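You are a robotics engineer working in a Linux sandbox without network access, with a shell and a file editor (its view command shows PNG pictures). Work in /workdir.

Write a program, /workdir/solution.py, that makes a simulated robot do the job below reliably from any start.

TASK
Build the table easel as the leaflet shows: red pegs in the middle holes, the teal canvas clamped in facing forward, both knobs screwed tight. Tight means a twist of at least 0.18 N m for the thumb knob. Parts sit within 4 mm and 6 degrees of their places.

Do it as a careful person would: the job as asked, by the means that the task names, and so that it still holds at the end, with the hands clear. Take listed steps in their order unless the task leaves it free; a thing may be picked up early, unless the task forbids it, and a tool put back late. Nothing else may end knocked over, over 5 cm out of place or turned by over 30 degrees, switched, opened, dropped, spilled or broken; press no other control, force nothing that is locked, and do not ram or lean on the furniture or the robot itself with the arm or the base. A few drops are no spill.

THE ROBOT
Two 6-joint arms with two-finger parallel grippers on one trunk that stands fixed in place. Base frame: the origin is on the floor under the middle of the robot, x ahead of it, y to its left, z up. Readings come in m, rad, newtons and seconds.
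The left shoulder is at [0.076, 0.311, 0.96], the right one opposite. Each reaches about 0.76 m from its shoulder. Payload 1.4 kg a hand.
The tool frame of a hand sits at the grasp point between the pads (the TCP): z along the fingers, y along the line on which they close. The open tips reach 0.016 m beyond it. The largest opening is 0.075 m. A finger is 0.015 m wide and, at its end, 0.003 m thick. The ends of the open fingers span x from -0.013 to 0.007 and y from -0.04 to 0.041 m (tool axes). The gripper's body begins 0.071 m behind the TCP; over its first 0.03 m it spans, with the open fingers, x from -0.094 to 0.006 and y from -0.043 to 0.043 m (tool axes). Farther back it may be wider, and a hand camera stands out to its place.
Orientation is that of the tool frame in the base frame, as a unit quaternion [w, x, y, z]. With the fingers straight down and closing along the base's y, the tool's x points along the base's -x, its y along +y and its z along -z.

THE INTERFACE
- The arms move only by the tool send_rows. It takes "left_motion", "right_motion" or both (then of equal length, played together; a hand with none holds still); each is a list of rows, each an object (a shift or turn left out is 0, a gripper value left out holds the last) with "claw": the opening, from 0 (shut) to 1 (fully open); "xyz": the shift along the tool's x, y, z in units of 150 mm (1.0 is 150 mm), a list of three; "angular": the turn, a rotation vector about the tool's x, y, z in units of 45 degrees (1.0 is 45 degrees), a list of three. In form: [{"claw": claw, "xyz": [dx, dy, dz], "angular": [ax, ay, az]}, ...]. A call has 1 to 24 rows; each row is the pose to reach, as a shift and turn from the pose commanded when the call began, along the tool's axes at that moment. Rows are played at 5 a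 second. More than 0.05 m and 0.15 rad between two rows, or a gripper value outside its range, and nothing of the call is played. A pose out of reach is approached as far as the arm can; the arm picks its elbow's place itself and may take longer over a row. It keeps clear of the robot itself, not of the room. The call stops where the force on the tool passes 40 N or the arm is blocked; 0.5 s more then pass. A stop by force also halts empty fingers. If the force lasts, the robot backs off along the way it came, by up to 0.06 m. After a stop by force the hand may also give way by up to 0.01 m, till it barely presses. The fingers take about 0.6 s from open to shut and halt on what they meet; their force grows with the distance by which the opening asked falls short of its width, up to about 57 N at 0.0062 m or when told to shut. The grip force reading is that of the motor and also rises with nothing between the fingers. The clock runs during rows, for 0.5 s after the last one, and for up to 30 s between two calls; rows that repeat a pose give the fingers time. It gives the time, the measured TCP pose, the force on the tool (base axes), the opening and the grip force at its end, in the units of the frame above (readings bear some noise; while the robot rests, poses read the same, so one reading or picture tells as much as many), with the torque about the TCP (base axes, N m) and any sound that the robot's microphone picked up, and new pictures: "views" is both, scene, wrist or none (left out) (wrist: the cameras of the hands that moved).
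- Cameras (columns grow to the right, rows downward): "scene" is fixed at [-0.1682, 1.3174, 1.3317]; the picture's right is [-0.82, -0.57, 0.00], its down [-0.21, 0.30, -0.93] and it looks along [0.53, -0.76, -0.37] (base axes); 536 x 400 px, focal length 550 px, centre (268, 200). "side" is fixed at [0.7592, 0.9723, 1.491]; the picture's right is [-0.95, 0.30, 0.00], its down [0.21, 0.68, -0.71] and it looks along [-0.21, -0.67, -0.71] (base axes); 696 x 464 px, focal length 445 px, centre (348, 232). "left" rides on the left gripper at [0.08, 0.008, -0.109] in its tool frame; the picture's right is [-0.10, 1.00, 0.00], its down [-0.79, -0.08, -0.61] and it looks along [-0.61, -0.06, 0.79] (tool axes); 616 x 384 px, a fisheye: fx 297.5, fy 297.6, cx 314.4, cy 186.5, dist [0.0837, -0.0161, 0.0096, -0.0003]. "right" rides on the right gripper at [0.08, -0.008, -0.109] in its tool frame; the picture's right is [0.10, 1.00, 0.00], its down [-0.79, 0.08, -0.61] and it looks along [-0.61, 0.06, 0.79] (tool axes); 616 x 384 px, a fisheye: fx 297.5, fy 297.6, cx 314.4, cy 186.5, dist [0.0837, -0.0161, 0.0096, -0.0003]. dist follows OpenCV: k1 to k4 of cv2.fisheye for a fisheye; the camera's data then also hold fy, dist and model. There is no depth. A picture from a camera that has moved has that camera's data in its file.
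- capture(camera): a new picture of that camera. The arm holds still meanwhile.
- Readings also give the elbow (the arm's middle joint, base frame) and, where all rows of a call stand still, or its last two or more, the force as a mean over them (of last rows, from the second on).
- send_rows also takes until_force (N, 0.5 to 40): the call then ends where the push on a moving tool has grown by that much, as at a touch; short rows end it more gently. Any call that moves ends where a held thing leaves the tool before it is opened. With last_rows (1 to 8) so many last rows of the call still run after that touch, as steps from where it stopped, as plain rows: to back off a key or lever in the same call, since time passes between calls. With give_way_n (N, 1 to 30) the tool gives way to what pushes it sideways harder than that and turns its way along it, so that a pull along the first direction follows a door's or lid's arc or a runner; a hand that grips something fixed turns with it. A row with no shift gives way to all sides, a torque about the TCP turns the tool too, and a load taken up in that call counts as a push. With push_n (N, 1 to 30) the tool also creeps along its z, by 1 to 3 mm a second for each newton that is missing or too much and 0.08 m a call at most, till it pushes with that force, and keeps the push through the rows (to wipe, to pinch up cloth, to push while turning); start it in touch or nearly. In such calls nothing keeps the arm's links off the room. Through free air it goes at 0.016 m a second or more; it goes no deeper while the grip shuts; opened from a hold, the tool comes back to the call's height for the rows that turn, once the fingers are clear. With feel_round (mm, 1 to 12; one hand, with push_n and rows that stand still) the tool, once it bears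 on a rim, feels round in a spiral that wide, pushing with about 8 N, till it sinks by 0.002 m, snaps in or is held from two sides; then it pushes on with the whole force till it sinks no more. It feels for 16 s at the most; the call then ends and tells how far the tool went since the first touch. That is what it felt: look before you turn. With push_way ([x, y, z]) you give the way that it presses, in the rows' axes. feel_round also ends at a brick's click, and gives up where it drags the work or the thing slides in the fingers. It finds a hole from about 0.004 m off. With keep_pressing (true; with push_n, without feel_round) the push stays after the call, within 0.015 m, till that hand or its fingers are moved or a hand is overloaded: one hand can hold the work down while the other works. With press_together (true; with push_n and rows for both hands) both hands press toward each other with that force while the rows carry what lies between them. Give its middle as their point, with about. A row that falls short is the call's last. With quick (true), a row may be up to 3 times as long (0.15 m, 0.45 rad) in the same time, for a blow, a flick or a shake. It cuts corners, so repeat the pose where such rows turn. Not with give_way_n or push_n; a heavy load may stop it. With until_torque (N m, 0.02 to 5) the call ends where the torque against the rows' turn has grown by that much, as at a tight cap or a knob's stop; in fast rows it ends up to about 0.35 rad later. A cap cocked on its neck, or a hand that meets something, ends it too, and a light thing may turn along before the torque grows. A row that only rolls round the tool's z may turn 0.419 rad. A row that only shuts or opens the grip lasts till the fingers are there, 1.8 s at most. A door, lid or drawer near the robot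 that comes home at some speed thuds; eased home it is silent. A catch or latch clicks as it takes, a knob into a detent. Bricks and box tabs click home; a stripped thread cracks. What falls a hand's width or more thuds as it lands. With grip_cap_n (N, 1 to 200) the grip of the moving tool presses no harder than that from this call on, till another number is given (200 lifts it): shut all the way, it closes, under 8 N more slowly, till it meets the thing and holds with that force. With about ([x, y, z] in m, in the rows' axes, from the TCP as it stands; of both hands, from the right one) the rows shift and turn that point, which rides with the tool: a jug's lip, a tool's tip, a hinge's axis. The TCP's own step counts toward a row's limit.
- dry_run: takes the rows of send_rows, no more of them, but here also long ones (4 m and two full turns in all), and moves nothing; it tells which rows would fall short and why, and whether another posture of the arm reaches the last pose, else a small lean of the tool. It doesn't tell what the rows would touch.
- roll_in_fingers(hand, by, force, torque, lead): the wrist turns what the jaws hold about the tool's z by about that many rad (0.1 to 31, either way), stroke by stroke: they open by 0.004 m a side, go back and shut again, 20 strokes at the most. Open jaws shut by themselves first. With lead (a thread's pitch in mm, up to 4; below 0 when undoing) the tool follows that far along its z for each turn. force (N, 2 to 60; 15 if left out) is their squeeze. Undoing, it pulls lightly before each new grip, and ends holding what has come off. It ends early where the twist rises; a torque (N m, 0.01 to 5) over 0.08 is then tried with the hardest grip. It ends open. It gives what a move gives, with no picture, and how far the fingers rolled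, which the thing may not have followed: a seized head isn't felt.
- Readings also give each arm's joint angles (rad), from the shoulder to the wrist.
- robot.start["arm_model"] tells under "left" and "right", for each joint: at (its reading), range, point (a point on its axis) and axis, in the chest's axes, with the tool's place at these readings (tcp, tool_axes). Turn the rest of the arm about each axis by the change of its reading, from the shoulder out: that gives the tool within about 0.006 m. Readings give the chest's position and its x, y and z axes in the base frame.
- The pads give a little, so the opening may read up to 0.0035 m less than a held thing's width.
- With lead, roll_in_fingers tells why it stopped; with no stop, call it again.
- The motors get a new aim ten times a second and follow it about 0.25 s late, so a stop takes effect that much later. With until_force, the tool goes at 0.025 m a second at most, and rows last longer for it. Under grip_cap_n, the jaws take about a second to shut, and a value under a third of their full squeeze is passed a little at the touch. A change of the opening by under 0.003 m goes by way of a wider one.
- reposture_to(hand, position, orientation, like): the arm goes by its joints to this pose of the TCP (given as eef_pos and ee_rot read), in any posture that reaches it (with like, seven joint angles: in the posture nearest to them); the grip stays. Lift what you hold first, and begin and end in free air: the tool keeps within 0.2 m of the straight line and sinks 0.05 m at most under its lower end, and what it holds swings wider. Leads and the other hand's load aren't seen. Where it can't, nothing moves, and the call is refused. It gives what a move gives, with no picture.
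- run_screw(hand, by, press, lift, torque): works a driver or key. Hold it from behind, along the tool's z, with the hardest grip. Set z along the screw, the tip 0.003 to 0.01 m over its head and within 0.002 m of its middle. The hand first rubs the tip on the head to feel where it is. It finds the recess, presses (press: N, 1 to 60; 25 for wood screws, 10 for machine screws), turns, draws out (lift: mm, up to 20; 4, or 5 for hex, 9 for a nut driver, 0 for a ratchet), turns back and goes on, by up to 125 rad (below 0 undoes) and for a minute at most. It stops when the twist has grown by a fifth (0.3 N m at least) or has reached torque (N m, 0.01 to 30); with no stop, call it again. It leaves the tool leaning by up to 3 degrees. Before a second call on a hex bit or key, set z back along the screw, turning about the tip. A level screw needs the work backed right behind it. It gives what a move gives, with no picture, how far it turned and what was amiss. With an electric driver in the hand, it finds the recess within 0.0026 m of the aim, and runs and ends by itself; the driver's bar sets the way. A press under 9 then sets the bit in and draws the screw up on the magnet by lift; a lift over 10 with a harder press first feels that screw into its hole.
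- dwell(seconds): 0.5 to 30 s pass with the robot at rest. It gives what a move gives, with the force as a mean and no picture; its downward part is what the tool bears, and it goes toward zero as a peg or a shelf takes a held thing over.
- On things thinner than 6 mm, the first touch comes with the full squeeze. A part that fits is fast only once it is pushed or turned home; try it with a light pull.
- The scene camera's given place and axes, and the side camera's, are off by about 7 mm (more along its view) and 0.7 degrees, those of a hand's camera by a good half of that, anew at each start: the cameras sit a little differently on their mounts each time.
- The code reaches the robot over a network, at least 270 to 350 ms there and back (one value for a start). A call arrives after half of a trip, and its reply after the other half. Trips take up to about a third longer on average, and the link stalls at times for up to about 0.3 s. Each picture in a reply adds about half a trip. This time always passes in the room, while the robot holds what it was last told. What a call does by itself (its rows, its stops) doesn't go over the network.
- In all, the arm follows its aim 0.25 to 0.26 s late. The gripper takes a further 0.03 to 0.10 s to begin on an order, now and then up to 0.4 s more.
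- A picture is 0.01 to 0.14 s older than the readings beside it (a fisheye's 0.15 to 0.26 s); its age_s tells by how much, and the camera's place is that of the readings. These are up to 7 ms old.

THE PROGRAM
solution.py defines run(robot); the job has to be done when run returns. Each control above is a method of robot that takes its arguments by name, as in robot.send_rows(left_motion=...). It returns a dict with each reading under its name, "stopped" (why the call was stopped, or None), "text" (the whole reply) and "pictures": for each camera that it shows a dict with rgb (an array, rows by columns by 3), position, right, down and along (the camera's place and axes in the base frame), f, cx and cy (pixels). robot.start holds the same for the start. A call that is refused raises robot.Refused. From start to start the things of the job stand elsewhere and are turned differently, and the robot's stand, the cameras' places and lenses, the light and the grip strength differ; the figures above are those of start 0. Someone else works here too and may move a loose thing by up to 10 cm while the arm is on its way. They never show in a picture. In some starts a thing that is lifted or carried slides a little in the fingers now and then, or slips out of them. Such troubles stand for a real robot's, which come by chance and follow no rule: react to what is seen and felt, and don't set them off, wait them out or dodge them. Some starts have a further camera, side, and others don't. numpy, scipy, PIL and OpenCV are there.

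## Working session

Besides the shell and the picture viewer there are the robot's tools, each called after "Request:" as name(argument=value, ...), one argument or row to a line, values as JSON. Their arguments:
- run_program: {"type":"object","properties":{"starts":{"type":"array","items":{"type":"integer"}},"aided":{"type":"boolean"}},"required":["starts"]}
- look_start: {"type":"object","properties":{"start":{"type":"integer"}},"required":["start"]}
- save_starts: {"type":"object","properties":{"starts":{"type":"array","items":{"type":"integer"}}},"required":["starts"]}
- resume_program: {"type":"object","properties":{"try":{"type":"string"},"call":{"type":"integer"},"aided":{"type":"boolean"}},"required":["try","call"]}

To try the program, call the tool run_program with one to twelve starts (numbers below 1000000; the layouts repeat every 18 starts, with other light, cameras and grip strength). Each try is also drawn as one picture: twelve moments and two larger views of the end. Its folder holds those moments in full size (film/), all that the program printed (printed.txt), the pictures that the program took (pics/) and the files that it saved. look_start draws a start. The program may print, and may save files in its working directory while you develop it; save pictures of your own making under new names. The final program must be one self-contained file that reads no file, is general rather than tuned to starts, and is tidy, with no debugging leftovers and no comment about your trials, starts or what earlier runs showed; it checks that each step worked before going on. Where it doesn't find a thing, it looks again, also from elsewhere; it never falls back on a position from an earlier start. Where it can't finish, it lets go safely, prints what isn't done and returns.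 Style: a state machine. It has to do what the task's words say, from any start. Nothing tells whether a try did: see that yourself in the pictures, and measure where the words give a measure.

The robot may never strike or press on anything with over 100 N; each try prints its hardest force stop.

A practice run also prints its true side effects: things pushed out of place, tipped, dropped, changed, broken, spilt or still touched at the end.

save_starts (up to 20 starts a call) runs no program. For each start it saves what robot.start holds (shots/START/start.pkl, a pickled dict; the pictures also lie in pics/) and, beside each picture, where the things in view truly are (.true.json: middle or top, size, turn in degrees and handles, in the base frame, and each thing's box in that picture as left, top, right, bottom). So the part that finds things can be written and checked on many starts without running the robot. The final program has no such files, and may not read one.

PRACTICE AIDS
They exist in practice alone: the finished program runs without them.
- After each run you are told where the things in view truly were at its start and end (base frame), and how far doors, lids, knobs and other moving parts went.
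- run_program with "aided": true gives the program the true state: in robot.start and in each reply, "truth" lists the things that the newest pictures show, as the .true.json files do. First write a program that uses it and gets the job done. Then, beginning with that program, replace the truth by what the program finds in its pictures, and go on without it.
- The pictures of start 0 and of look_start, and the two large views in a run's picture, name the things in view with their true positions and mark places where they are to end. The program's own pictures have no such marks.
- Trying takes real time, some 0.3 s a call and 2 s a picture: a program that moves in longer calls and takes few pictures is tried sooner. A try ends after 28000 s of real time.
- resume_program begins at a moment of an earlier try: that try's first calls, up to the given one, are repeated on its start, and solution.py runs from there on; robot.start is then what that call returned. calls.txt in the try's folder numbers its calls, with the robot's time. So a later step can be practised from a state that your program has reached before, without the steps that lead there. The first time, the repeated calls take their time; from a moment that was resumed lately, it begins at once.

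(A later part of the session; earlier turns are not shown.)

```bash
cd /workdir; cat src/n_job.py
```

```text
from m_pushing import *

# ---------------------------------------------------------------- the job, as a state machine

MOST_TROUBLES, MOST_STEPS = 9, 40
SHIFT_ALLOWED = 0.0028
TURN_ALLOWED = {"upright": rad(4), "ledge": rad(6), "canvas": rad(3.5), "clamp": rad(4), "rail": rad(4)}
FITTINGS = {"canvas": Leaning, "knob": Screwing}


class State(enum.Enum):
    """Each state is the method of Job with its name, and returns the next state."""
    SURVEY = "find all things on the table"
    CHOOSE = "decide what is to be done next"
    SEARCH = "look for a thing that is not where it was"
    SWEEP = "push a part to where a hand can take it"
    ARRANGE = "slide the easel to where the hands can work on it"
    CLEAR = "move a part out of the way"
    FETCH = "pick up the next part"
    PUT_DOWN = "put a held part back on the table"
    FIT = "put the held part into its place"
    CHECK = "see whether the part is home, and push it home if not"
    TIGHTEN = "screw a knob tight"
    TIDY = "push a block back to where it stood"
    INSPECT = "look the finished easel over"
    RECOVER = "get the hands free after a trouble"
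    LEAVE = "let go, take the hands away and report"
    DONE = "done"


class Job:
    def __init__(self, robot):
        self.robot, self.hands = robot, Hands(robot)
        self.belief, self.planner, self.arms = self.hands.belief, self.hands.planner, self.hands.arms
        self.steps = leaflet_steps()
        self.places = sum(self.steps, [])
        self.place, self.hold, self.fitting, self.obstacle = self.places[0], None, None, None
        self.shunned, self.keep_out, self.goal, self.arranged = [], [], None, False
        self.views = []
        self.count = collections.Counter()

    def run(self):
        state = State.SURVEY
        while state is not State.DONE:
            self.count["steps", self.place] += 1
            self.note(state)  #D
            try:
                state = getattr(self, state.name.lower())()
            except Exception as trouble:
                print(f"Trouble while trying to {state.value}: {trouble}")
                self.explain(trouble)  #D
                self.count["troubles", self.place] += 1
                state = State.LEAVE if self.worn_out() else State.RECOVER

    def worn_out(self):
        return (self.count["troubles", self.place] > MOST_TROUBLES
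                or self.count["steps", self.place] > MOST_STEPS * (1 + (self.place is self.places[0])))

    # ---- what is known

    def held(self):
        return next((body for body in self.belief.bodies if isinstance(body.parent, Arm)), None)

    def lost(self):
        return [body for body in self.belief.bodies
                if body.missed >= LOST and body.kind != "leaflet" and body is not self.held()]

    def loose(self, kind):
        return [body for body in self.belief.all(kind) if body.parent is None]

    def loose_parts(self, without):
        return [body for body in self.planner.movable(without) if body.kind != "foot"]

    def open_places(self):
        """The places of the leaflet's current step that are still to be done."""
        return next(filter(None, ([place for place in step if not place.done] for step in self.steps)), [])

    def is_home(self, place):
        offset, angle = misplacement(place.body, place)
        print("  misplacement", place.kind, offset * 1e3, "%.1f" % np.degrees(angle))  #D
        away = norm(offset) - 0.0004 if place.kind == "canvas" else offset[2]
        return away < SHIFT_ALLOWED and angle < TURN_ALLOWED.get(place.kind, rad(12)) and not is_astray(place.body, place)

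    def fitting_of(self, body, place):
        self.fitting = FITTINGS.get(place.kind, Fitting)(self.hands, body, place)
        return self.fitting

    def gone_by_then(self, body):
        """What will be out of the way, or can be moved away, when the body's turn comes."""
        later = body.kind in ("clamp", "rail", "knob", "cup")
        return self.planner.movable(body) + self.belief.all("canvas") * later

    def out_of_reach(self):
        """The parts that no hand can pick up where they lie; for those being pushed, at ease."""
        kinds = ("canvas", "peg", "ledge", "clamp", "rail", "knob", "cup") if self.loose("upright") else [self.place.kind]
        return [body for kind in kinds for body in self.loose(kind)
                if best_worth(self.planner.all_picks(body, self.gone_by_then(body)))
                < (0.6 if 0 < self.count["pushes", body] < 8 else 0.35)]

    def strayed_blocks(self):
        return [block for block in self.belief.bodies if "block" in block.kind
                and homeness(block, block.pose) < 0 and not self.belief.riders(block)]

    # ---- looking

    def first_views(self):
        hands, views = self.hands, []
        if hands.reply is self.robot.start:
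            views = [View(self.arms, hand, self.robot.start["pictures"][hand]) for hand in HANDS]
        for view in views:
            self.belief.seat_camera(view)
        for arm in list(self.arms.values())[::-1]:
            hands.park(hands.other(arm))
            for posture in SURVEY[arm.hand]:
                hands.travel(arm, rad(posture))
                views.append(hands.picture(arm))
        return views

    def survey(self):
        hands, belief = self.hands, self.belief
        views = self.views = self.views or self.first_views()
        belief.bodies = []
        for _ in range(3):
            missing = take_stock(belief, views)
            hands.read(hands.reply)
            if not set(missing) - {"leaflet", "peg block"}:
                for body in belief.bodies:
                    body.home = body.pose
                self.count["surveyed"] += 1
                self.views = []
                return State.CHOOSE
            suspects = hints(belief, views, missing)
            hands.read(hands.reply)
            views += hands.cover(suspects, 2)
            views += hands.cover(table_points(belief, WHOLE_TABLE), 3, views)
        raise Trouble("not found: " + ", ".join(missing))

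    def search(self):
        hands, belief = self.hands, self.belief
        body = max(self.lost(), key=lambda b: (b.kind == "foot", b.shape.radius))
        place = next((p for p in self.places if p.body is body), None)
        near = norm(body.middle - self.seat(self.place)[:3, 3]) < 0.25
        if not place and not self.place.body and body.kind == self.place.kind and near:
            place = self.place
        views = []
        if place:
            arm = min(self.arms.values(), key=lambda a: norm(body.middle - arm_base(a.hand)))
            views = hands.views_of(arm, [belief.foot, body], self.seat(place)[:3, 3])
        x, y, _ = body.middle
        for region in ((x - 0.15, x + 0.15, y - 0.15, y + 0.15), WHOLE_TABLE):
            views += hands.cover(table_points(belief, region), 3 if region is not WHOLE_TABLE else 8, views)
            margin = body.shape.radius * vec(-1, 1, -1, 1)
            found = find_again(belief, views, body, region + margin, place)
            hands.read(hands.reply)
            if found:
                break
        print("  search", body.kind, found, body.middle * 1e3, "on easel" * (body.parent is belief.foot), tr(hands.robot.last, body.kind))  #D
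        body.missed = self.count["swept", self.place] = 0
        if place:
            place.body, place.done = body if body.parent is belief.foot else None, place.done and body.parent is belief.foot
        if not found and body.kind == self.place.kind:
            raise Trouble(f"the {body.kind} is nowhere to be seen")
        return State.CHOOSE

    # ---- deciding

    def seat(self, place):
        return self.belief.foot.pose @ place.local

    def choose(self):
        if not self.count["surveyed"]:
            return State.SURVEY
        if self.worn_out():
            return State.LEAVE
        if self.lost():
            return State.SEARCH
        for place in self.places:
            if place.kind == "canvas" and place.done and not self.is_home(place) and self.count["reseated", place] < 4:
                place.done = False
        places = self.open_places()
        if places and self.place not in places:
            self.place, self.shunned = places[0], []
        unswept = places and not self.place.body and not self.count["swept", self.place]
        if self.held() and not (unswept and self.held().kind == "upright"):
            return State.PUT_DOWN
        if unswept:
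            return State.SWEEP
        if places and self.place.body:
            return State.TIGHTEN if self.place.kind == "knob" else State.CHECK
        if self.strayed_blocks() and self.count["tidied"] < 8:
            return State.TIDY
        return State.FETCH if places else State.INSPECT

    # ---- getting parts and easel within reach

    def sweep(self):
        stick, far = self.held(), self.out_of_reach()
        print("  far", [(b.kind, b.middle * 1e3) for b in far])  #D
        held = [[Pusher(stick.parent, self.hands.as_held(stick).grasp)]] if stick else []
        sticks = [[Pusher(arm, grasp) for grasp in STICK_GRASPS] for arm in self.arms.values() if self.loose("upright")]
        fingers = [[Pusher(arm)] for arm in self.arms.values()]
        for sets, lenient in itertools.product((held, sticks, fingers), (False, True)):
            for pushers, body in itertools.product(sets, [body for body in far if self.count["pushes", body] < 12]):
                pushes = self.freeing_push(body, pushers, lenient)
                uses = [Hold(push.arm, push.pusher.grasp, np.eye(4), max(push.worth, 0) + 0.4)
                        for push in sorted(pushes, key=lambda push: -push.worth) if push.pusher.grasp]
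                if not pushes:
                    continue
                if sets is held or sets is fingers and not stick:
                    pushes[0].make(self.hands)
                elif stick:
                    self.put_away(stick, uses)
                elif not self.take(self.loose("upright"), uses, STICK_GRASPS):
                    continue
                self.count["pushes", body] += 1
                return State.CHOOSE
        self.count["swept", self.place] += 1
        return State.CHOOSE

    def freeing_push(self, body, pushers, lenient):
        """A push toward where the body can be picked up; if lenient, once other parts are gone."""
        belief = self.belief
        pushed = belief.all("canvas block")[0] if body.kind == "canvas" else body
        offset = inv(pushed.pose) @ body.pose
        gone = [b for b in self.gone_by_then(body) if lenient or b.kind in ("canvas", "upright", "ledge")]
        obstacles = belief.placed([body, pushed, *gone, *self.arms.values()])
        if pushed is body and not lenient:
            obstacles += [(block.shape, block.pose @ turn(EZ, s * SKEWS[-1]))
                          for block in belief.all("canvas block") for s in BOTH]

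        def worth_at(poses):
            worth = pick_worth(body.kind, poses @ offset, obstacles, 0.01 if pushed is body else 0.004)
            return worth if pushed is body else np.where(worth > 0, 2 + worth + 2 * homeness(pushed, poses), -1)

        return next_push(belief, pushed, pushers, worth_at, 6 if lenient else 3)

    def take(self, bodies, uses, more=()):
        """Pick one of the bodies up with one of these holds, or else put it where that can be
        done. Tells whether either was possible."""
        planner = self.planner
        picks = {body: self.good_picks(body) + (planner.picks(body, body.pose, choices=more) if more else [])
                 for body in bodies}
        options = [(*pair, None, body) for body in bodies for pair in planner.pairs(picks[body], uses)[:1]]
        if max((option[0] for option in options), default=0) < 0.8:
            for body in bodies:
                stop = picks[body] and not self.direct(body.kind) and planner.stopover(body, picks[body], uses)
                if stop:
                    options.append((stop[0] - 0.2 - 0.3 * self.count["stops", body], *stop[1:], body))
        if not options:
            return False
        worth, hold, spot, body = max(options, key=lambda option: option[0])
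        print("  take", body.kind, "%.2f" % worth, hold.arm.hand, (GRASPS[body.kind] + list(more)).index(hold.grasp), "skew %.0f" % np.degrees(hold.skew), "" if spot is None else spot[:3, 3] * 1e3)  #D
        self.pick(body, hold)
        if spot is not None:
            self.count["stops", body] += 1
            self.hands.set_down(body, spot)
        return True

    def good_picks(self, body, ignored=()):
        """The ways to pick the body up; of the canvas, at first only the gentlest."""
        picks = self.planner.all_picks(body, ignored)
        if body.kind == "canvas":
            best = best_worth(self.planner.all_picks(body, self.planner.movable(body)))
            picks = [pick for pick in picks if pick.worth > best - 0.15 - 0.15 * self.count["troubles", self.place]]
        return picks

    def direct(self, kind):
        """Whether such a part should go to the easel without being set down on the way. The canvas
        should, as it could topple; each dead end calls for the other way."""
        return (self.count["dead ends", kind] + (kind == "canvas")) % 2 == 1

    def pick(self, body, hold):
        self.hold = body, hold.arm, hold.grasp
        self.hands.pick(body, hold)

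    def put_away(self, body, uses):
        held = [self.hands.as_held(body)]
        stop = (uses and self.planner.stopover(body, held, uses)
                or self.planner.stopover(body, held, self.planner.any_hold(body.kind) + held))
        if not stop:
            raise Trouble(f"there is no spot on the table for the {body.kind}")
        self.hands.set_down(body, stop[2])

    def put_down(self):
        body = self.held()
        self.put_away(body, self.planner.fittings(body, self.place) if body.kind == self.place.kind else [])
        return State.CHOOSE

    def fetch(self):
        planner, bodies = self.planner, self.loose(self.place.kind)
        options = {place: planner.fittings(bodies[0], place) for place in self.open_places() if not place.body}
        if best_worth(options[self.place]) < 0.35 < max(map(best_worth, options.values())):
            self.place = max(options, key=lambda place: best_worth(options[place]))
        uses, arranged, self.arranged = options[self.place], self.arranged, False
        print("  fetch", self.place.kind, "%.2f" % best_worth(uses), arranged)  #D
        if not arranged and self.prospect(lenient=True) < 0:
            return State.ARRANGE
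        if best_worth(uses) > 0.2 and self.take(bodies, uses):
            return State.FIT if self.held() else State.CHOOSE
        return self.unblock(bodies)

    def unblock(self, bodies):
        """Find what keeps the hands from picking up or from fitting a part, and have it moved."""
        planner, options = self.planner, []
        for body in bodies:
            picks = self.good_picks(body, planner.movable(body))
            uses = planner.fittings(body, self.place, ignored=self.loose_parts(body))
            paths = pick_path(body.pose), fit_path(self.place, self.seat(self.place))
            ways = [(worth, pick, next(use for use in uses if (use.arm, use.grasp) == (pick.arm, pick.grasp)))
                    for worth, pick in planner.pairs(picks, uses)[:8]]
            if not self.direct(body.kind):
                ways += [(min(pick.worth, use.worth) - 0.2, pick, use) for pick in picks[:4] for use in uses[:2]]
            for worth, *holds in ways:
                blockers = [b for hold, path in zip(holds, paths) for b in planner.blockers(body, hold, path)
                            if b.kind != "foot" or path is paths[0]]
                if blockers:
                    zones = [swept_by(hold, path) for hold, path in zip(holds, paths)]
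                    options.append((worth - 0.3 * len(blockers), blockers, zones))
        if not options:
            self.count["dead ends", self.place.kind] += 1
            raise Trouble(f"no hand can bring the {self.place.kind} to its place")
        _, blockers, zones = max(options, key=lambda option: option[0])
        self.obstacle, self.goal = min(blockers, key=lambda b: (b.kind != "foot", b.middle[0])), None
        if self.obstacle.kind == "foot":
            self.keep_out = zones[0]
            return self.stand_elsewhere()
        self.keep_out = zones[0] + zones[1]
        return State.CLEAR

    def stand_elsewhere(self):
        self.shunned.append(self.belief.foot.pose)
        return State.ARRANGE

    def clear(self):
        body, planner = self.obstacle, self.planner
        picks = planner.all_picks(body)
        stop = picks and planner.stopover(body, picks, planner.any_hold(body.kind), self.keep_out)
        print("  clear", body.kind, stop and stop[2][:3, 3] * 1e3)  #D
        if not stop:
            self.shunned += [self.goal] if self.goal is not None else []
            raise Trouble(f"the {body.kind} is in the way and cannot be moved")
        self.pick(body, stop[1])
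        self.hands.set_down(body, stop[2])
        return State.CHOOSE

    def prospect(self, lenient):
        """Above 0 if the current place can be worked on with the easel standing as it does;
        if lenient, once the loose parts are moved out of the way."""
        planner, place = self.planner, self.place
        body = place.body or self.loose(place.kind)[0]
        if place.kind == "knob":
            stroke = Screwing(self.hands, body, place).best_stroke()
            if place.body or stroke.length < 1.6 * SHORTEST_STROKE:
                return stroke.length - 1.6 * SHORTEST_STROKE
        ignored = self.loose_parts(body) * lenient
        uses = planner.fittings(body, place, ignored=ignored)
        if place.body or best_worth(uses) < 0.35:
            return best_worth(uses) - 0.35
        picks = [pick for body in self.loose(place.kind) for pick in self.good_picks(body, self.loose_parts(body))]
        if self.direct(place.kind):
            return max([worth for worth, _ in planner.pairs(picks, uses)] + [0]) - 0.35
        return best_worth(picks) - 0.25

    def reach(self, place, body):
        """How the stand of the easel suits this place, and the picking up of this body for it."""
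        tools = fitting_tools(place, self.places[:self.places.index(place)])
        tools, zones = {arm: tools for arm in self.arms.values()}, {}
        picks = self.good_picks(body, self.planner.movable(body)) if body else []
        for arm in tools if picks else []:
            if self.direct(place.kind):
                mine = [pick for pick in picks if pick.arm is arm and any(pick.grasp is t[0] for t in tools[arm])]
                tools[arm] = [tool for tool in tools[arm] if any(pick.grasp is tool[0] for pick in mine)]
                zones[arm] = mine and swept_by(mine[0], pick_path(body.pose))
            elif norm((body.middle - arm_base(picks[0].arm.hand))[:2]) > 0.58:
                zones[arm] = swept_by(picks[0], pick_path(body.pose))
        return Reach(tools, zones)

    def best_way(self, stands):
        """The way to a stand that suits the current place, if possible with nothing to move aside."""
        foot, options = self.belief.foot, []
        todo = [self.place] + [place for place in self.places if not place.done and place is not self.place]
        now, loose = foot.local, {kind: iter(sorted(self.loose(kind), key=lambda b: b.middle[0])) for kind in GRASPS}
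        reaches = [self.reach(place, None if place.body else next(loose[place.kind], None)) for place in todo]
        keep_out, self.keep_out = self.keep_out * (self.obstacle is foot), []
        for way in itertools.islice(stands.ways(reaches, self.shunned, keep_out), 12):
            foot.local = way[-1]
            try:
                merit = sum(self.prospect(lenient) > 0 for lenient in (True, False))
            finally:
                foot.local = now
            print("   way", len(way), way[-1][:2, 3] * 1e3, "%.0f" % np.degrees(yaw_of(way[-1])), merit, [b.kind for b in stands.in_the_way(way)])  #D
            if merit or len(way) > 1:
                options.append((merit - 0.15 * len(options), way))
            if merit == 2:
                break
        if not options:
            self.count["dead ends", self.place.kind] += 1
            raise Trouble("the easel cannot be slid to a better stand")
        return max(options, key=lambda option: option[0])[1]

    def arrange(self):
        foot, planner = self.belief.foot, self.planner
        stands = Stands(self.belief, foot)
        way = self.best_way(stands)
        self.goal, blockers = way[-1], stands.in_the_way(way)
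        swept = [(shape, T @ local) for T in way[::2] + way[-1:] for shape, local in stands.easel]
        while len(way) > 1 and not blockers:
            found = sliding_hold(planner, foot, way)
            if not found:
                found = sliding_hold(planner, foot, way, planner.movable(foot))
                blockers = found and planner.blockers(foot, found[0], pick_path(foot.pose) + way[:found[1]])
                if not blockers:
                    self.shunned.append(way[-1])
                    raise Trouble("no hand can slide the easel that way")
                swept += swept_by(found[0], way[:found[1]])
                break
            hold, count = found
            print("  slide", hold.arm.hand, GRASPS["foot"].index(hold.grasp), count, "of", len(way))  #D
            self.hold = foot, hold.arm, hold.grasp
            self.hands.slide(foot, hold, way[:count])
            way = way[count - 1:]
            if apart(foot.pose, way[0])[0] > 0.015 or apart(foot.pose, way[0])[1] > rad(10):
                return State.CHOOSE
        if blockers:
            self.obstacle, self.keep_out = min(blockers, key=lambda b: b.middle[0]), swept
            return State.CLEAR
        self.arranged = True
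        return State.CHOOSE

    # ---- building

    def fit(self):
        self.fitting_of(self.held(), self.place).install()
        return State.CHOOSE

    def check(self):
        place, earlier = self.place, self.places[self.places.index(self.place) - 1]
        fitting = self.fitting_of(place.body, place)
        if place.body.missed or not self.is_home(place):
            fitting.look_over()
        if place.body.missed and not self.count["searched", place]:
            self.count["searched", place] += 1
            place.body.missed = LOST
        elif self.is_home(place) or self.count["reseated", place] >= 4:
            place.done, place.body.missed = True, 0
        elif place.kind != "clamp" or self.is_home(earlier) or self.count["reseated", earlier] >= 4:
            self.count["reseated", place] += 1
            try:
                fitting.reseat()
            except Unsuited:
                if self.prospect(lenient=False) < 0:
                    return self.stand_elsewhere()
                raise
        return State.CHOOSE

    def tighten(self):
        try:
            self.fitting_of(self.place.body, self.place).tighten()
        except Unsuited:
            return self.stand_elsewhere()
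        self.place.done = True
        return State.CHOOSE

    def tidy(self):
        block = self.strayed_blocks()[0]
        self.count["tidied"] += 1
        for arm in sorted(self.arms.values(), key=lambda a: norm(block.middle - arm_base(a.hand))):
            for push in next_push(self.belief, block, [Pusher(arm)], lambda poses: homeness(block, poses) - 0.1):
                push.make(self.hands)
                return State.CHOOSE
        return State.CHOOSE

    def inspect(self):
        belief = self.belief
        for arm in self.arms.values():
            self.hands.park(self.hands.other(arm))
            self.hands.views_of(arm, [belief.foot, belief.all("canvas")[0]], belief.all("canvas")[0].middle, 1)
        amiss = [place for place in self.places if not self.is_home(place) or place.body.missed >= LOST]
        self.count["inspections"] += 1
        if amiss and self.count["inspections"] < 3:
            for place in amiss:
                place.done = False
            return State.CHOOSE
        return State.LEAVE

    # ---- when something has gone wrong, and at the end

    def recover(self):
        hands, belief, body, fitting = self.hands, self.belief, self.held(), self.fitting
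        if self.hold:
            self.planner.failed[self.hold] += 1
        self.hold = self.fitting = None
        if body and body.parent.opening < 0.004:
            belief.put(body, None, laid_flat(body, body.pose), ON_TABLE)
            body.missed = LOST
        elif body and fitting and fitting.body is body and fitting.entered:
            fitting.release()
        elif body and fitting and fitting.body is body and fitting.at_entry():
            fitting.back_out(fitting.place.entry + HOVER)
        for arm in self.arms.values():
            if hands.room(arm).gaps(arm.q)[0] < 0.012:
                if not belief.held(arm):
                    hands.jaws_to(arm, opening_for(arm.opening, 0.005))
                hands.withdraw(arm)
        if fitting and fitting.body is self.held():
            self.count["retries", body] += 1
            if self.count["retries", body] % (4 if body.kind == "canvas" else 2):
                return State.FIT
        return State.CHOOSE

    def leave(self):
        for step in (self.recover, lambda: self.held() and self.put_down(),
                     *(functools.partial(self.hands.park, arm) for arm in self.arms.values())):
            try:
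                step()
            except Exception as trouble:
                print(f"Trouble while leaving: {trouble}")
        undone = [place.kind for place in self.places if not place.done or not self.is_home(place)]
        undone += [f"{block.kind} back in its place" for block in self.strayed_blocks()]
        print("Not done: " + ", ".join(undone) if undone else "The easel is built.")
        return State.DONE


def run(robot):
    Job(robot).run()
```

```bash
cd /workdir; cat src/g_survey.py src/ga_finding.py
```

```text
from f_motion import *

# ---------------------------------------------------------------- looking

# Joint angles, in degrees, from which the hands' cameras see the whole table between them.
SURVEY = {
    "left": ((-26, 5, 92, 81, 1, 26), (-32, 40, 49, 80, 12, 22), (-17, 35, 61, 72, 6, -39),
             (15, 19, 91, 70, -10, 40), (22, 20, 76, 63, 11, -31), (38, 10, 88, 81, -7, -39)),
    "right": ((41, 21, 74, 78, 9, -31), (37, 42, 46, 80, -13, -32), (21, 24, 84, 66, 8, -72),
              (3, 33, 65, 62, -5, 46), (12, 19, 77, 73, -20, -2), (6, -5, 102, 81, 0, 4)),
}
PARKED = vec(1.0, -0.05, 1.45, 1.2, 0, 0)


def parked(arm):
    return PARKED * vec(SIDE[arm.hand], 1, 1, 1, 1, 1)


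def table_outline(belief, views):
    """The table's top as a flat solid, from where the pictures show its colour."""
    x, y = np.meshgrid(np.arange(0.1, 1.1, 0.005), np.arange(-0.8, 1.1, 0.005), indexing="ij")
    cells = np.dstack([x, y, np.full(x.shape, TABLE_Z)])
    green = np.zeros(x.shape, bool)
    for view in views:
        seen = apply(inv(belief.camera(view)), cells)
        pixels = view.project(seen)
        green |= (view.inside(pixels) & (np.linalg.norm(seen, axis=2) < 0.6)
                  & (sample(view.likeness(("table",)), pixels) > 0.6))
    labels, _ = ndimage.label(ndimage.binary_opening(green, iterations=2))
    top = cells[labels == 1 + np.argmax(np.bincount(labels.ravel())[1:])]
    top = top[ConvexHull(top[:, :2]).vertices]
    return Solid(np.vstack([top - EZ, top + EZ]))


def vantages(arm, point, room, distances, random, count=1500):
    """Clear postures from which the arm's camera looks at the point past its own fingers."""
    out = point - arm_base(arm.hand)
    R = (axis_turns(2, np.arctan2(out[1], out[0]) + random.uniform(-0.5, 0.5, count))
         @ axis_turns(1, -random.uniform(-0.1, 1.6, count))
         @ axis_turns(0, random.uniform(-0.9, 0.9, count))
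         @ axis_turns(2, random.uniform(-1.8, 1.8, count)) @ TOOL_DOWN)
    rays = np.column_stack([random.uniform(-0.4, 0.4, count), random.uniform(-0.42, -0.18, count),
                            np.ones(count)])
    rays *= (random.uniform(*distances, count) / np.linalg.norm(rays, axis=1))[:, None]
    poses = np.tile(np.eye(4), (count, 1, 1))
    poses[:, :3, :3] = R
    poses[:, :3, 3] = point - np.einsum("nij,nj->ni", R, apply(arm.camera_in_tool(), rays))
    Q, spare = arm.solve(poses)
    Q = Q[spare > 0.08][:150]
    return Q[room.gaps(Q) > TRAVEL_GAP] if len(Q) else Q


def shown(arm, q, points, placed):
    """How well the arm's camera would show each of these points on the table from a posture."""
    T = arm.tool(q)
    camera = T @ arm.camera_in_tool()
    seen = apply(inv(camera), points)
    free = ~hidden(camera[:3, 3], points, placed + hand_shapes(arm.opening, T), 0.008)
    distance = np.linalg.norm(seen, axis=1)
    steep = (camera[2, 3] - TABLE_Z) / distance
    return arm.lens.inside(arm.lens.project(seen), 20) * free * np.minimum(0.42 * steep / distance, 1)


def best_vantages(belief, arm, other, points, bodies, room):
    """Postures for a look, first those whose picture would tell most about how the two bodies
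    stand to each other at these points."""
    pivot = np.mean(points, axis=0)
    J = np.vstack([belief.jacobian(body, pivot) for body in bodies])
    prior = np.diag(np.tile(vec(4e-4, 4e-4, 4e-4, 4e-3, 4e-3, 4e-3) ** 2, 3))
    prior[:12, :12] += J @ belief.spread @ J.T
    prior[12:, 12:] *= 50
    between = np.vstack([lever(shift(*pivot), point)[:3] for point in points])
    between = np.hstack([between, -between, 0 * between])
    scored = []
    for q in vantages(arm, pivot, room, (0.11, 0.32), belief.random)[:30]:
        T = arm.tool(q)
        precision = np.linalg.inv(prior)
        for k, body in enumerate(bodies):
            others = ([(b.shape, b.pose) for b in belief.bodies if b is not body]
                      + hand_shapes(arm.opening, T) + other.gripper())
            camera = T @ arm.camera_in_tool()
            shape, colours = body.looks_from(camera[:3, 3])
            outline = Outline(arm.lens, camera, shape, body.pose, pivot, others, [])
            A = np.zeros((len(outline.pixels), 18))
            A[:, 6 * k:6 * k + 6], A[:, 12:] = outline.jacobian, -outline.jacobian
            precision += A.T @ (A * outline.weight[:, None] * (0.003 if "linen" in colours else 0.3))
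        scored.append((np.sqrt(np.trace(between @ np.linalg.inv(precision) @ between.T) / len(points))
                       + 1e-4 * joint_way(q, arm.q), q))
    return [q for _, q in sorted(scored, key=lambda pair: pair[0])]
# ---------------------------------------------------------------- finding things

WHOLE_TABLE = (0.16, 0.94, -0.56, 0.88)
INVENTORY = {"foot": 1, "leaflet": 1, "ledge": 1, "upright": 2, "clamp": 1, "canvas block": 1,
             "canvas": 1, "rail": 1, "peg block": 1, "peg": 2, "cup": 2, "knob": 2}
IN_GROOVE = shift(0, 0, 0.006)
ON_EASEL = vec(0.002, 0.002, 0.003, 0.02, 0.02, 0.015)

# The ways in which a thing may rest, each with the height at which its outline is plainest.
RESTS = {kind: [(LYING[kind], height)] for kind, height in {
    "foot": 0.026, "leaflet": 0.0, "ledge": 0.0135, "upright": 0.0135, "canvas block": 0.0,
    "clamp": 0.0165, "rail": 0.0115, "peg block": 0.025, "peg": 0.007, "knob": 0.014, "cup": 0.02}.items()}
RESTS["peg"].append((shift(0, 0, 0.026), 0.036))
SEARCH_COLOURS = {**PAINT, **dict.fromkeys(("canvas block", "peg block", "clamp"), ("brown", "maroon"))}


def silhouette(view, camera, placed):
    """The pixels that these placed shapes cover."""
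    mask = np.zeros(view.image.shape[:2], np.uint8)
    for shape, T in placed:
        for solid in shape.solids:
            points = apply(inv(camera) @ T, solid.wires)
            points = points[points[:, 2] > 0.005]
            if len(points) > 2:
                cv2.fillConvexPoly(mask, cv2.convexHull(np.round(view.project(points)).astype(np.int32)), 1)
    return cv2.dilate(mask, np.ones((5, 5), np.uint8))


def colour_map(belief, views, cells, colours, see_through=()):
    """How well the pictures show these colours at each cell, where no known thing is in the way."""
    total, weights = np.zeros((2,) + cells.shape[:2], np.float32)
    size, coarse = cells.shape[1::-1], cv2.resize(cells, None, fx=0.25, fy=0.25, interpolation=cv2.INTER_AREA)
    for view in views:
        camera = belief.camera(view)
        seen = apply(inv(camera), coarse)
        pixels = cv2.resize(view.project(seen).astype(np.float32), size)
        known = [(b.shape, b.pose) for b in belief.bodies if b.kind not in see_through]
        free = 1 - silhouette(view, camera, known + view.hands(belief)).astype(np.float32)
        weight = cv2.resize((view.inside(view.project(seen), 6) / (seen ** 2).sum(2) ** 2).astype(np.float32), size)
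        weight *= sample(free, pixels)
        total += weight * sample(view.likeness(colours), pixels)
        weights += weight
    return (total + 0.3) / (weights + 1)


def stencil(kind, rest, height, pixel):
    """A thing's outline from above as a filter: plus inside it, minus round it and in its holes.
    At height 0, only the front edge of its base is meant."""
    shape = SHAPES[kind]
    middle = apply(rest, shape.middle - (height == 0) * (shape.half[1] - 0.01) * EY) * vec(1, 1, 0)
    count = int(norm((rest[:2, :3] @ shape.half)) / pixel) + 7
    steps = np.arange(-count, count + 1) * pixel
    x, y = np.meshgrid(steps, steps, indexing="ij")
    points = apply(inv(rest), np.dstack([x, y, np.full(x.shape, height)]) + middle)
    inside = shape.depth(points) < 0
    for outline, normal in shape.rims:
        if (rest[:3, :3] @ normal)[2] > 0.9:
            inside &= Solid(np.vstack([outline + 0.05 * normal, outline - 0.05 * normal])).depth(points) > 0
    front = points[..., 1] < shape.corners[:, 1].min() + (0.02 if height == 0 else 1)
    if height == 0:
        inside = front & (np.abs(points - shape.middle) < shape.half)[..., :2].all(-1)
    away = ndimage.distance_transform_edt(~ndimage.binary_fill_holes(inside)) * pixel
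    around = ~inside & front & (away < 0.013) & ((away == 0) | (away > 0.0045))
    return np.float32(inside / inside.sum() - around / around.sum()), middle


def candidates(belief, views, kind, region):
    """The poses, likeliest first, at which the pictures' colours suggest such a thing."""
    shape, found = SHAPES[kind], []
    pixel = 0.004 if shape.radius > 0.06 else 0.002
    x, y = (np.arange(4 * int((high - low) / pixel / 4)) * pixel + low for low, high in (region[:2], region[2:]))
    x, y = np.meshgrid(x, y, indexing="ij")
    for rest, height in RESTS[kind]:
        cells = np.dstack([x, y, np.full(x.shape, TABLE_Z + height)])
        shown = colour_map(belief, views, cells, SEARCH_COLOURS[kind], ("peg block",) * (kind == "peg"))
        kernel, middle = stencil(kind, rest, height, pixel)
        count = 1 if kind in ROUND and abs(rest[2, 2]) > 0.9 else 2 * int(max(1.6 * shape.radius / pixel, 12))
        scores, yaws = np.full(x.shape, -1.0), np.zeros(x.shape)
        for yaw in np.arange(count) * 2 * np.pi / count:
            spin = cv2.getRotationMatrix2D((len(kernel) // 2,) * 2, np.degrees(yaw), 1)
            score = cv2.filter2D(shown, -1, cv2.warpAffine(kernel, spin, kernel.shape))
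            yaws[score > scores], scores = yaw, np.maximum(scores, score)
        if belief.table:
            scores[belief.table.depth(cells) > -0.005] = -1
        peaks = (scores > 0.2) & (scores == ndimage.maximum_filter(scores, 2 * int(0.012 / pixel) + 1))
        found += [(scores[i, j], flat(x[i, j], y[i, j], TABLE_Z, yaws[i, j]), shift(*-middle) @ rest)
                  for i, j in np.argwhere(peaks)]
    return sorted(found, key=lambda item: -item[0])


def rest_doubt(kind, T):
    tilt = 0.05 if kind == "leaflet" or kind == "peg" and T[2, 2] > 0.9 else 0.001
    size = SHAPES[kind].radius
    return vec(0.002 + 0.02 * size, 0.002 + 0.02 * size, 0.0002 + tilt / 30, tilt, tilt, 0.0018 / size + 0.02)


def best_views(belief, views, kind, T, count):
    """The views that show most of such a thing at T."""
    def lines(view):
        camera = belief.camera(view)
        outline = Outline(view, camera, SHAPES[kind], T, T[:3, 3], belief.scenery(view), [])
        return outline.weight.sum()
    return sorted(views, key=lines, reverse=True)[:count]


def support(belief, views, kind, T, doubt):
    """How many lines of such a thing's outline at T the views bear out, and how many it has."""
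    body = belief.suppose(kind, T, doubt)
    fits = [belief.fit(view, body) for view in views]
    return sum(fit.evidence for fit in fits), sum(fit.lines for fit in fits)


def find(belief, views, kind, region=WHOLE_TABLE):
    """The pose of one more thing of this kind that the views show on the table, or None."""
    if kind == "canvas":
        return find_canvas(belief, views)
    best, options = (0.0, None), candidates(belief, views, kind, region)[:4]
    for yaws in ([0], [-0.35, -0.17, 0.17, 0.35]):
        for score, spot, rest in options if best[1] is None else []:
            if score > 0.7 * options[0][0]:
                telling = best_views(belief, views, kind, spot @ rest, 3)
                flips = kind in ("foot", "ledge", "upright", "clamp") or kind == "peg" and rest[2, 2] < 0.9
                for yaw, flip in itertools.product(yaws, (0, np.pi)[:1 + flips]):
                    T = spot @ turn(EZ, yaw + flip) @ rest
                    evidence, lines = support(belief, telling, kind, T, rest_doubt(kind, T))
                    quality = evidence / (lines + 3)
                    print("   cand", kind, "%.2f %.2f %d" % (score, quality, lines), T[:3, 3] * 1e3, np.degrees(yaw_of(T)).round())  #D
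                    best = max(best, (quality * score ** 0.5 * (quality > 0.45), T), key=lambda item: item[0])
    return best[1]


def find_on_easel(belief, views, place, depths):
    """The pose at which the views show a part on its way into this place, or None."""
    seat, best = belief.foot.pose @ place.local, (FAIR_FIT, None)
    for depth in depths:
        T = seat @ shift(0, 0, depth)
        evidence, lines = support(belief, views, place.kind, T, ON_EASEL)
        print("   on easel", place.kind, "%.0f %.2f %d" % (depth * 1e3, evidence / (lines + 3), lines))  #D
        best = max(best, (evidence / (lines + 3), T), key=lambda item: item[0])
    return best[1]


def learn_from(belief, views, body):
    for view in views:
        fit = belief.fit(view, body)
        if fit.good:
            belief.learn(fit)


def settle_on(belief, views, kind, T):
    """Add a thing at about T, and learn from all the views that show it."""
    order = best_views(belief, views, kind, T, len(views))
    learn_from(belief, order, belief.add(kind, T, rest_doubt(kind, T)))


def find_again(belief, views, body, region, place=None):
    """Put a lost body where the views show it: at this place of the easel, if one is given, or
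    on the table. Tells whether they do."""
    with belief.lacking([body] + belief.riders(body)):
        depths = np.linspace(0, place.entry, 2 + int(place.entry / 0.006)) if place else []
        on_easel = place and find_on_easel(belief, views, place, depths)
        T = find(belief, views, body.kind, region) if on_easel is None else on_easel
    if T is None:
        return False
    if on_easel is None:
        belief.put(body, None, T, rest_doubt(body.kind, T))
    else:
        belief.put(body, belief.foot, T, ON_EASEL)
    learn_from(belief, best_views(belief, views, body.kind, T, len(views)), body)
    return True


def find_first_foot(belief, views):
    """Find the foot before the arms' errors are known: in the one picture that shows it best."""
    scores = [(candidates(belief, [view], "foot", (0.2, 0.9, -0.3, 0.7)) + [(0,)])[0][0] for view in views]
    for k in np.argsort(scores)[::-1][:3]:
        T = find(belief, [views[k]], "foot")
        if T is not None:
            settle_on(belief, [views[k]], "foot", T)
            foot = belief.foot
            belief.loosen(foot, (0.02, 0.02, 0, 0, 0, 0.06))
            learn_from(belief, [views[k]] + [views[j] for j in np.argsort(scores)[::-1] if j != k], foot)
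            return foot
    return None


def hints(belief, views, kinds):
    """Points on the table at which the views' colours suggest things of these kinds."""
    return np.array([spot[:3, 3] + 0.015 * EZ for kind in kinds if kind in RESTS
                     for _, spot, _ in candidates(belief, views, kind, WHOLE_TABLE)[:2]])


def find_canvas(belief, views):
    """The canvas stands in its block's groove; its teal face tells which way round."""
    best = 0.15, None
    x, z = np.meshgrid(np.linspace(-0.06, 0.06, 24), np.linspace(0.03, 0.09, 12))
    for block in belief.all("canvas block"):
        for T in (block.pose @ IN_GROOVE, block.pose @ turn(EZ, np.pi) @ IN_GROOVE):
            face = apply(T, np.dstack([x, np.full(x.shape, -0.008), z]))
            facing = [view for view in views if apply(inv(T), belief.camera(view)[:3, 3])[1] < -0.03]
            teal = colour_map(belief, facing, face, ("teal",), ("canvas block",)).mean() * bool(facing)
            print("   teal", teal)  #D
            best = max(best, (teal, T), key=lambda item: item[0])
    return best[1]


def take_stock(belief, views):
    """Find in the views what is still missing of the inventory; tells which kinds remain missing.
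    The knobs are found anew each time, as a cup seen from afar may pass for one."""
    belief.bodies = [body for body in belief.bodies if body.kind != "knob"]
    if not belief.all("foot") and not find_first_foot(belief, views):
        return list(INVENTORY)
    belief.table = table_outline(belief, views)
    for kind, count in INVENTORY.items():
        for _ in range(count - len(belief.all(kind))):
            T = find(belief, views, kind)
            if T is not None:
                settle_on(belief, views, kind, T)
    return [kind for kind, count in INVENTORY.items() if len(belief.all(kind)) < count]
```

```bash
cd /workdir; cat src/j_hands.py
```

```text
from i_stand import *

# ---------------------------------------------------------------- handling parts

ON_TABLE = vec(0.002, 0.002, 2e-4, 1e-3, 1e-3, 0.02)
IN_HAND = vec(0.0015, 0.0005, 0.0015, 0.012, 0.03, 0.012)
BUMPED = vec(0.001, 0.001, 0, 0, 0, 0.008)
LOST = 2
LIGHT = ("upright", "peg", "ledge", "clamp", "rail", "knob", "cup")


def table_points(belief, region):
    x, y = np.meshgrid(np.linspace(*region[:2], 16), np.linspace(*region[2:], 20))
    points = np.column_stack([x.ravel(), y.ravel(), np.full(x.size, TABLE_Z + 0.015)])
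    return points[belief.table.depth(points) < 0] if belief.table else points


class Hands(Driver):
    """Looks at parts, picks them up, sets them down and slides the easel."""

    def __init__(self, robot):
        super().__init__(robot)
        self.planner, self.views = Planner(self.belief), {}

    def look(self, arm, needed=None):
        """Take a picture, or two if nothing fits the first, and learn where the things near the
        camera are. Tells how well the needed body fits."""
        for _ in range(2):
            view = self.views[arm] = self.picture(arm)
            eye = self.belief.camera(view)[:3, 3]
            near = [b for b in self.belief.bodies if b is needed or norm(b.middle - eye) < 0.25 + 2 * b.shape.radius]
            fits = self.belief.observe(view, sorted(near, key=lambda b: (b.kind != "foot", -b.shape.radius)), needed)
            self.seen(arm, view, fits)  #D
            telling = [fit.quality for fit in fits.values() if fit.lines > 15]
            if len(telling) < 2 or np.median(telling) > NO_FIT:
                break
        return fits.get(needed)

    def lose(self, body, text):
        body.missed = LOST
        raise Trouble(f"the {body.kind} {text}")

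    def cover(self, points, count, earlier=()):
        """Take up to so many pictures that between them show these points on the table, above
        all those that the earlier views do not show."""
        views, wanted, random = [], np.ones(len(points)), self.belief.random
        placed = self.belief.placed(self.arms.values())
        for view in earlier:
            wanted *= 1 - 0.7 * shown(self.arms[view.hand], view.q, points, placed)
        enough = 0.12 * wanted.sum()
        for _ in range(count if len(points) else 0):
            options = []
            for arm in self.arms.values():
                room = self.room(arm)
                room.other = None
                for target in random.choice(points, 4, p=wanted / wanted.sum()):
                    options += [(shown(arm, q, points, placed), arm, q)
                                for q in vantages(arm, target, room, (0.17, 0.42), random)[:8]]
            for shows, arm, q in sorted(options, key=lambda option: -option[0] @ wanted)[:3]:
                try:
                    self.park(self.other(arm))
                    self.travel(arm, q, opening=None if self.belief.held(arm) else FULL_OPENING, patience=60)
                except Trouble:
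                    continue
                self.look(arm)
                views.append(self.views[arm])
                wanted *= 1 - 0.9 * shows
                break
            if len(views) > 1 and wanted.sum() < enough:
                break
        return views

    def watch(self, arm, points, bodies, lines=(), shunned=()):
        """Bring the arm's camera to a good look at two bodies, clear of the poses that the other
        hand is to go through. Tells whether it could."""
        other, room = self.other(arm), self.room(arm, FULL_OPENING)
        held = self.belief.held(other)
        room.obstacles += [(shape, T) for T in lines for shape in (jaws(40), PALM, CAMERA)]
        room.obstacles += [(held.shape, T @ held.local) for T in lines if held]
        postures = best_vantages(self.belief, arm, other, points, bodies, room)
        for q in [q for q in postures if all(joint_way(q, old) > 0.12 for old in shunned)][:6]:
            try:
                self.travel(arm, q, opening=None if self.belief.held(arm) else FULL_OPENING, patience=40)
                return True
            except Trouble:
                pass
        return False

    def views_of(self, arm, bodies, point, count=2):
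        """Look at two bodies, near this point, from up to so many sides."""
        views = []
        for _ in range(count):
            if self.watch(arm, [point], bodies, shunned=[view.q for view in views]):
                self.look(arm, bodies[1])
                views.append(self.views[arm])
        return views

    def park(self, arm):
        """Take the arm out to its side; if the other arm is in the way, that one goes first."""
        if joint_way(arm.q, parked(arm)) < 0.03:
            return
        try:
            self.travel(arm, parked(arm), patience=120)
        except Trouble:
            self.travel(self.other(arm), parked(self.other(arm)))
            self.travel(arm, parked(arm))

    def go(self, arm, T, **options):
        """Travel to a pose of the tool; the other arm makes way if it has to."""
        q = arm.solve(T)[0]
        alone = self.room(arm, FULL_OPENING)
        alone.obstacles = []
        way = np.linspace(arm.q, q, 12)
        near_other = alone.gaps(way, True)
        alone.other = None
        if (near_other < alone.gaps(way, True)).any():
            self.park(self.other(arm))
        self.travel(arm, q, **options)

    def withdraw(self, arm, up=EZ):
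        """Take the hand straight away from the things round it."""
        T, room, best = arm.tool(), self.room(arm), None
        x, z = T[:3, 0], T[:3, 2]
        for way in (up, up - z, -z, x - z, -x - z, x, -x, 0.4 * x - z, -0.4 * x - z):
            for length in (0.03, 0.05):
                goal = moved(T, unit(way) * length)
                Q, spare = arm.solve(np.array([blend(T, goal, s) for s in np.linspace(0, 1, 8)]))
                gaps = room.gaps(Q, True)
                worth = (min(room.gaps(Q[-1])[0], 0.02) + 3 * min(gaps.min() - min(gaps[0], 0.004), 0)
                         + 0.1 * min(spare.min() - 0.03, 0) - 0.05 * length)
                if best is None or worth > best[0]:
                    best = worth, goal
        arm.bias = np.zeros(6)
        self.line(arm, best[1], 0.05)

    def widest_opening(self, arm, q, width):
        """How far the jaws may open round something this wide, in this posture."""
        options = [opening_for(width, side) for side in (0.013, 0.010, 0.007)]
        gaps = [min(self.room(arm, o).gaps(q, True)[0], 0.008) for o in options]
        return options[np.argmax(np.round(gaps, 3))]

    def has_moved(self, body, view):
        """Whether the view shows a lying body plainly better somewhere else nearby; if so, it is put there."""
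        belief, (x, y, _), reach = self.belief, body.middle, 0.11 + body.shape.radius
        with belief.lacking([body]):
            T = find(belief, [view], body.kind, (x - reach, x + reach, y - reach, y + reach))
            if T is None or norm(apply(T, body.shape.middle) - body.middle) < 0.008:
                return False
            there, here = (support(belief, [view], body.kind, at, rest_doubt(body.kind, at)) for at in (T, body.pose))
        print("  moved?", body.kind, there, here, T[:3, 3] * 1e3)  #D
        if there[0] / (there[1] + 3) < max(here[0] / (here[1] + 3) + 0.12, GOOD_FIT):
            return False
        belief.put(body, None, T, rest_doubt(body.kind, T))
        learn_from(belief, [view], body)
        body.missed = 0
        return True

    def confirm(self, arm, body, least):
        """Look whether a body still lies where it did."""
        block = self.belief.block_under(body) if body.kind == "canvas" else None
        fit = self.look(arm, block or body)
        if fit.lines > 10 and fit.quality < 0.75 and body.parent is None and body.kind in LIGHT:
            if self.has_moved(body, self.views[arm]):
                raise Trouble(f"the {body.kind} has been moved")
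        if fit.lines > 10 and fit.quality < least:
            self.lose(block or body, "is not where it was")
        return fit.quality

    def grip(self, body, hold, way=EZ):
        """Take hold of a body where it is, coming in against this way."""
        arm, belief = hold.arm, self.belief
        if body.parent is None:
            belief.loosen(body, ON_TABLE * vec(1, 1, 0, 0, 0, 1))
        opening = self.widest_opening(arm, arm.solve(body.pose @ hold.T)[0], hold.opening(0))
        self.go(arm, moved(body.pose @ hold.T, LIFT * way), opening=opening)
        quality = self.confirm(arm, body, NO_FIT)
        self.hover(arm, moved(body.pose @ hold.T, 0.018 * way))
        self.confirm(arm, body, FAIR_FIT if quality < FAIR_FIT else 0.0)
        self.close_on(body, hold.arm, hold.T, hold.grasp.width, hold.skew)
        slid = (inv(body.pose @ hold.T) @ arm.tool())[:3, 3] * vec(1, 0, 1)
        belief.put(body, arm, arm.tool() @ inv(hold.grasp.T @ shift(*slid)), np.zeros(6))
        belief.loosen(body, IN_HAND, arm.tool())
        belief.loosen(body, (0, 0, 0, 0, 0, hold.skew / 3), shift(*arm.tool()[:3, 3]))

    def close_on(self, body, arm, tool, width, skew=0.0):
        """Glide to this pose on the body and shut the jaws; they have to meet it at this width."""
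        for _ in range(3):
            self.glide(arm, body.pose @ tool, 0.004)
            miss = apart(arm.tool(), body.pose @ tool)[0]
            if miss < 0.002:
                break
        print("  grip miss", delta(body.pose @ tool, arm.tool()))  #D
        if miss > 0.006:
            raise Trouble(f"the fingers stop {miss * 1000:.0f} mm from their place on the {body.kind}")
        before = arm.opening
        self.jaws_to(arm, 0.0)
        shut = arm.opening
        print("  opening %.1f" % (shut * 1e3))  #D
        if not -0.004 < shut - width < 0.002 + 0.015 * abs(skew):
            self.jaws_to(arm, before)
            self.lose(body, f"should hold the jaws {width * 1000:.0f} mm apart, but they shut to {shut * 1000:.0f} mm")

    def pick(self, body, hold):
        """Grip a body and lift it. The canvas takes its block along as it turns into the jaws."""
        block = self.belief.block_under(body) if body.kind == "canvas" else None
        offset = block and inv(body.pose) @ block.pose
        self.grip(body, hold)
        if block:
            self.belief.put(block, None, laid_flat(block, body.pose @ offset), ON_TABLE * vec(2, 2, 1, 1, 1, 3))
        before = body.local  #D
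        start = hold.arm.tool()
        self.line(hold.arm, moved(start, LIFT * EZ))
        fit = self.look(hold.arm, body)
        print("  in hand change", delta(before, body.local))  #D
        if fit.lines > 25 and fit.quality < NO_FIT + 0.1:
            self.glide(hold.arm, start, 0.004)
            self.let_go(body, None, body.last_rest, ON_TABLE)
            self.withdraw(hold.arm)
            self.lose(body, "does not sit in the fingers as it should")

    def as_held(self, body):
        """The hold in which the body now truly sits."""
        return Hold(body.parent, Grasp(inv(body.local), body.parent.opening + 0.001, 0.0), np.eye(4), 1.0)

    def let_go(self, body, parent, T, doubt):
        arm = body.parent
        self.relax(arm)
        self.belief.put(body, parent, T, doubt)
        self.jaws_to(arm, self.widest_opening(arm, arm.q, arm.opening))
        arm.bias = np.zeros(6)

    def set_down(self, body, spot):
        arm, grasp = body.parent, self.as_held(body).grasp
        tools = [moved(spot, rise * EZ) @ hold.T for rise in (0, 0.003, 0.006)
                 for hold in self.planner.picks(body, moved(spot, rise * EZ), choices=[grasp], arms=[arm])
                 if abs((spot @ hold.T)[2, 1]) < 0.2]
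        if not tools:
            raise Trouble(f"the {body.kind} cannot be set down as it is held")
        self.go(arm, moved(tools[0], 0.03 * EZ), speed=0.15)
        self.look(arm, body)
        self.hover(arm, moved(tools[0], 0.008 * EZ))
        self.glide(arm, moved(tools[0], -0.002 * EZ))
        self.let_go(body, None, laid_flat(body, body.pose), ON_TABLE)
        self.withdraw(arm)
        fit = self.look(arm, body)
        if fit.lines > 10 and fit.quality < NO_FIT:
            body.missed = LOST

    def drag(self, foot, hold, T):
        """Move the held foot toward T, and pull the harder next time the more it lags. Tells the lag."""
        arm = hold.arm
        self.follow(arm, self.straight(arm, arm.tool(arm.aim), T @ hold.T, 4), 0.06)
        arm.bias = arm.bias + 0.7 * np.clip(arm.aim - arm.q, -0.04, 0.04)
        print("  slid", delta(T, foot.pose), arm.bias * 1e3)  #D
        return apart(T, foot.pose)[0]

    def slide(self, foot, hold, path):
        """Take hold of the easel's foot and slide it along the table through these poses."""
        arm = hold.arm
        self.park(self.other(arm))
        self.grip(foot, hold)
        try:
            for T in path[1:] + path[-1:]:
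                if not any(self.drag(foot, hold, T) < 0.013 for _ in range(3)):
                    break
        finally:
            self.let_go(foot, None, laid_flat(foot, foot.pose), ON_TABLE * vec(2, 2, 1, 1, 1, 2))
        self.withdraw(arm)
        self.look(arm, foot)
        print("  easel at", delta(path[-1], foot.pose))  #D
```

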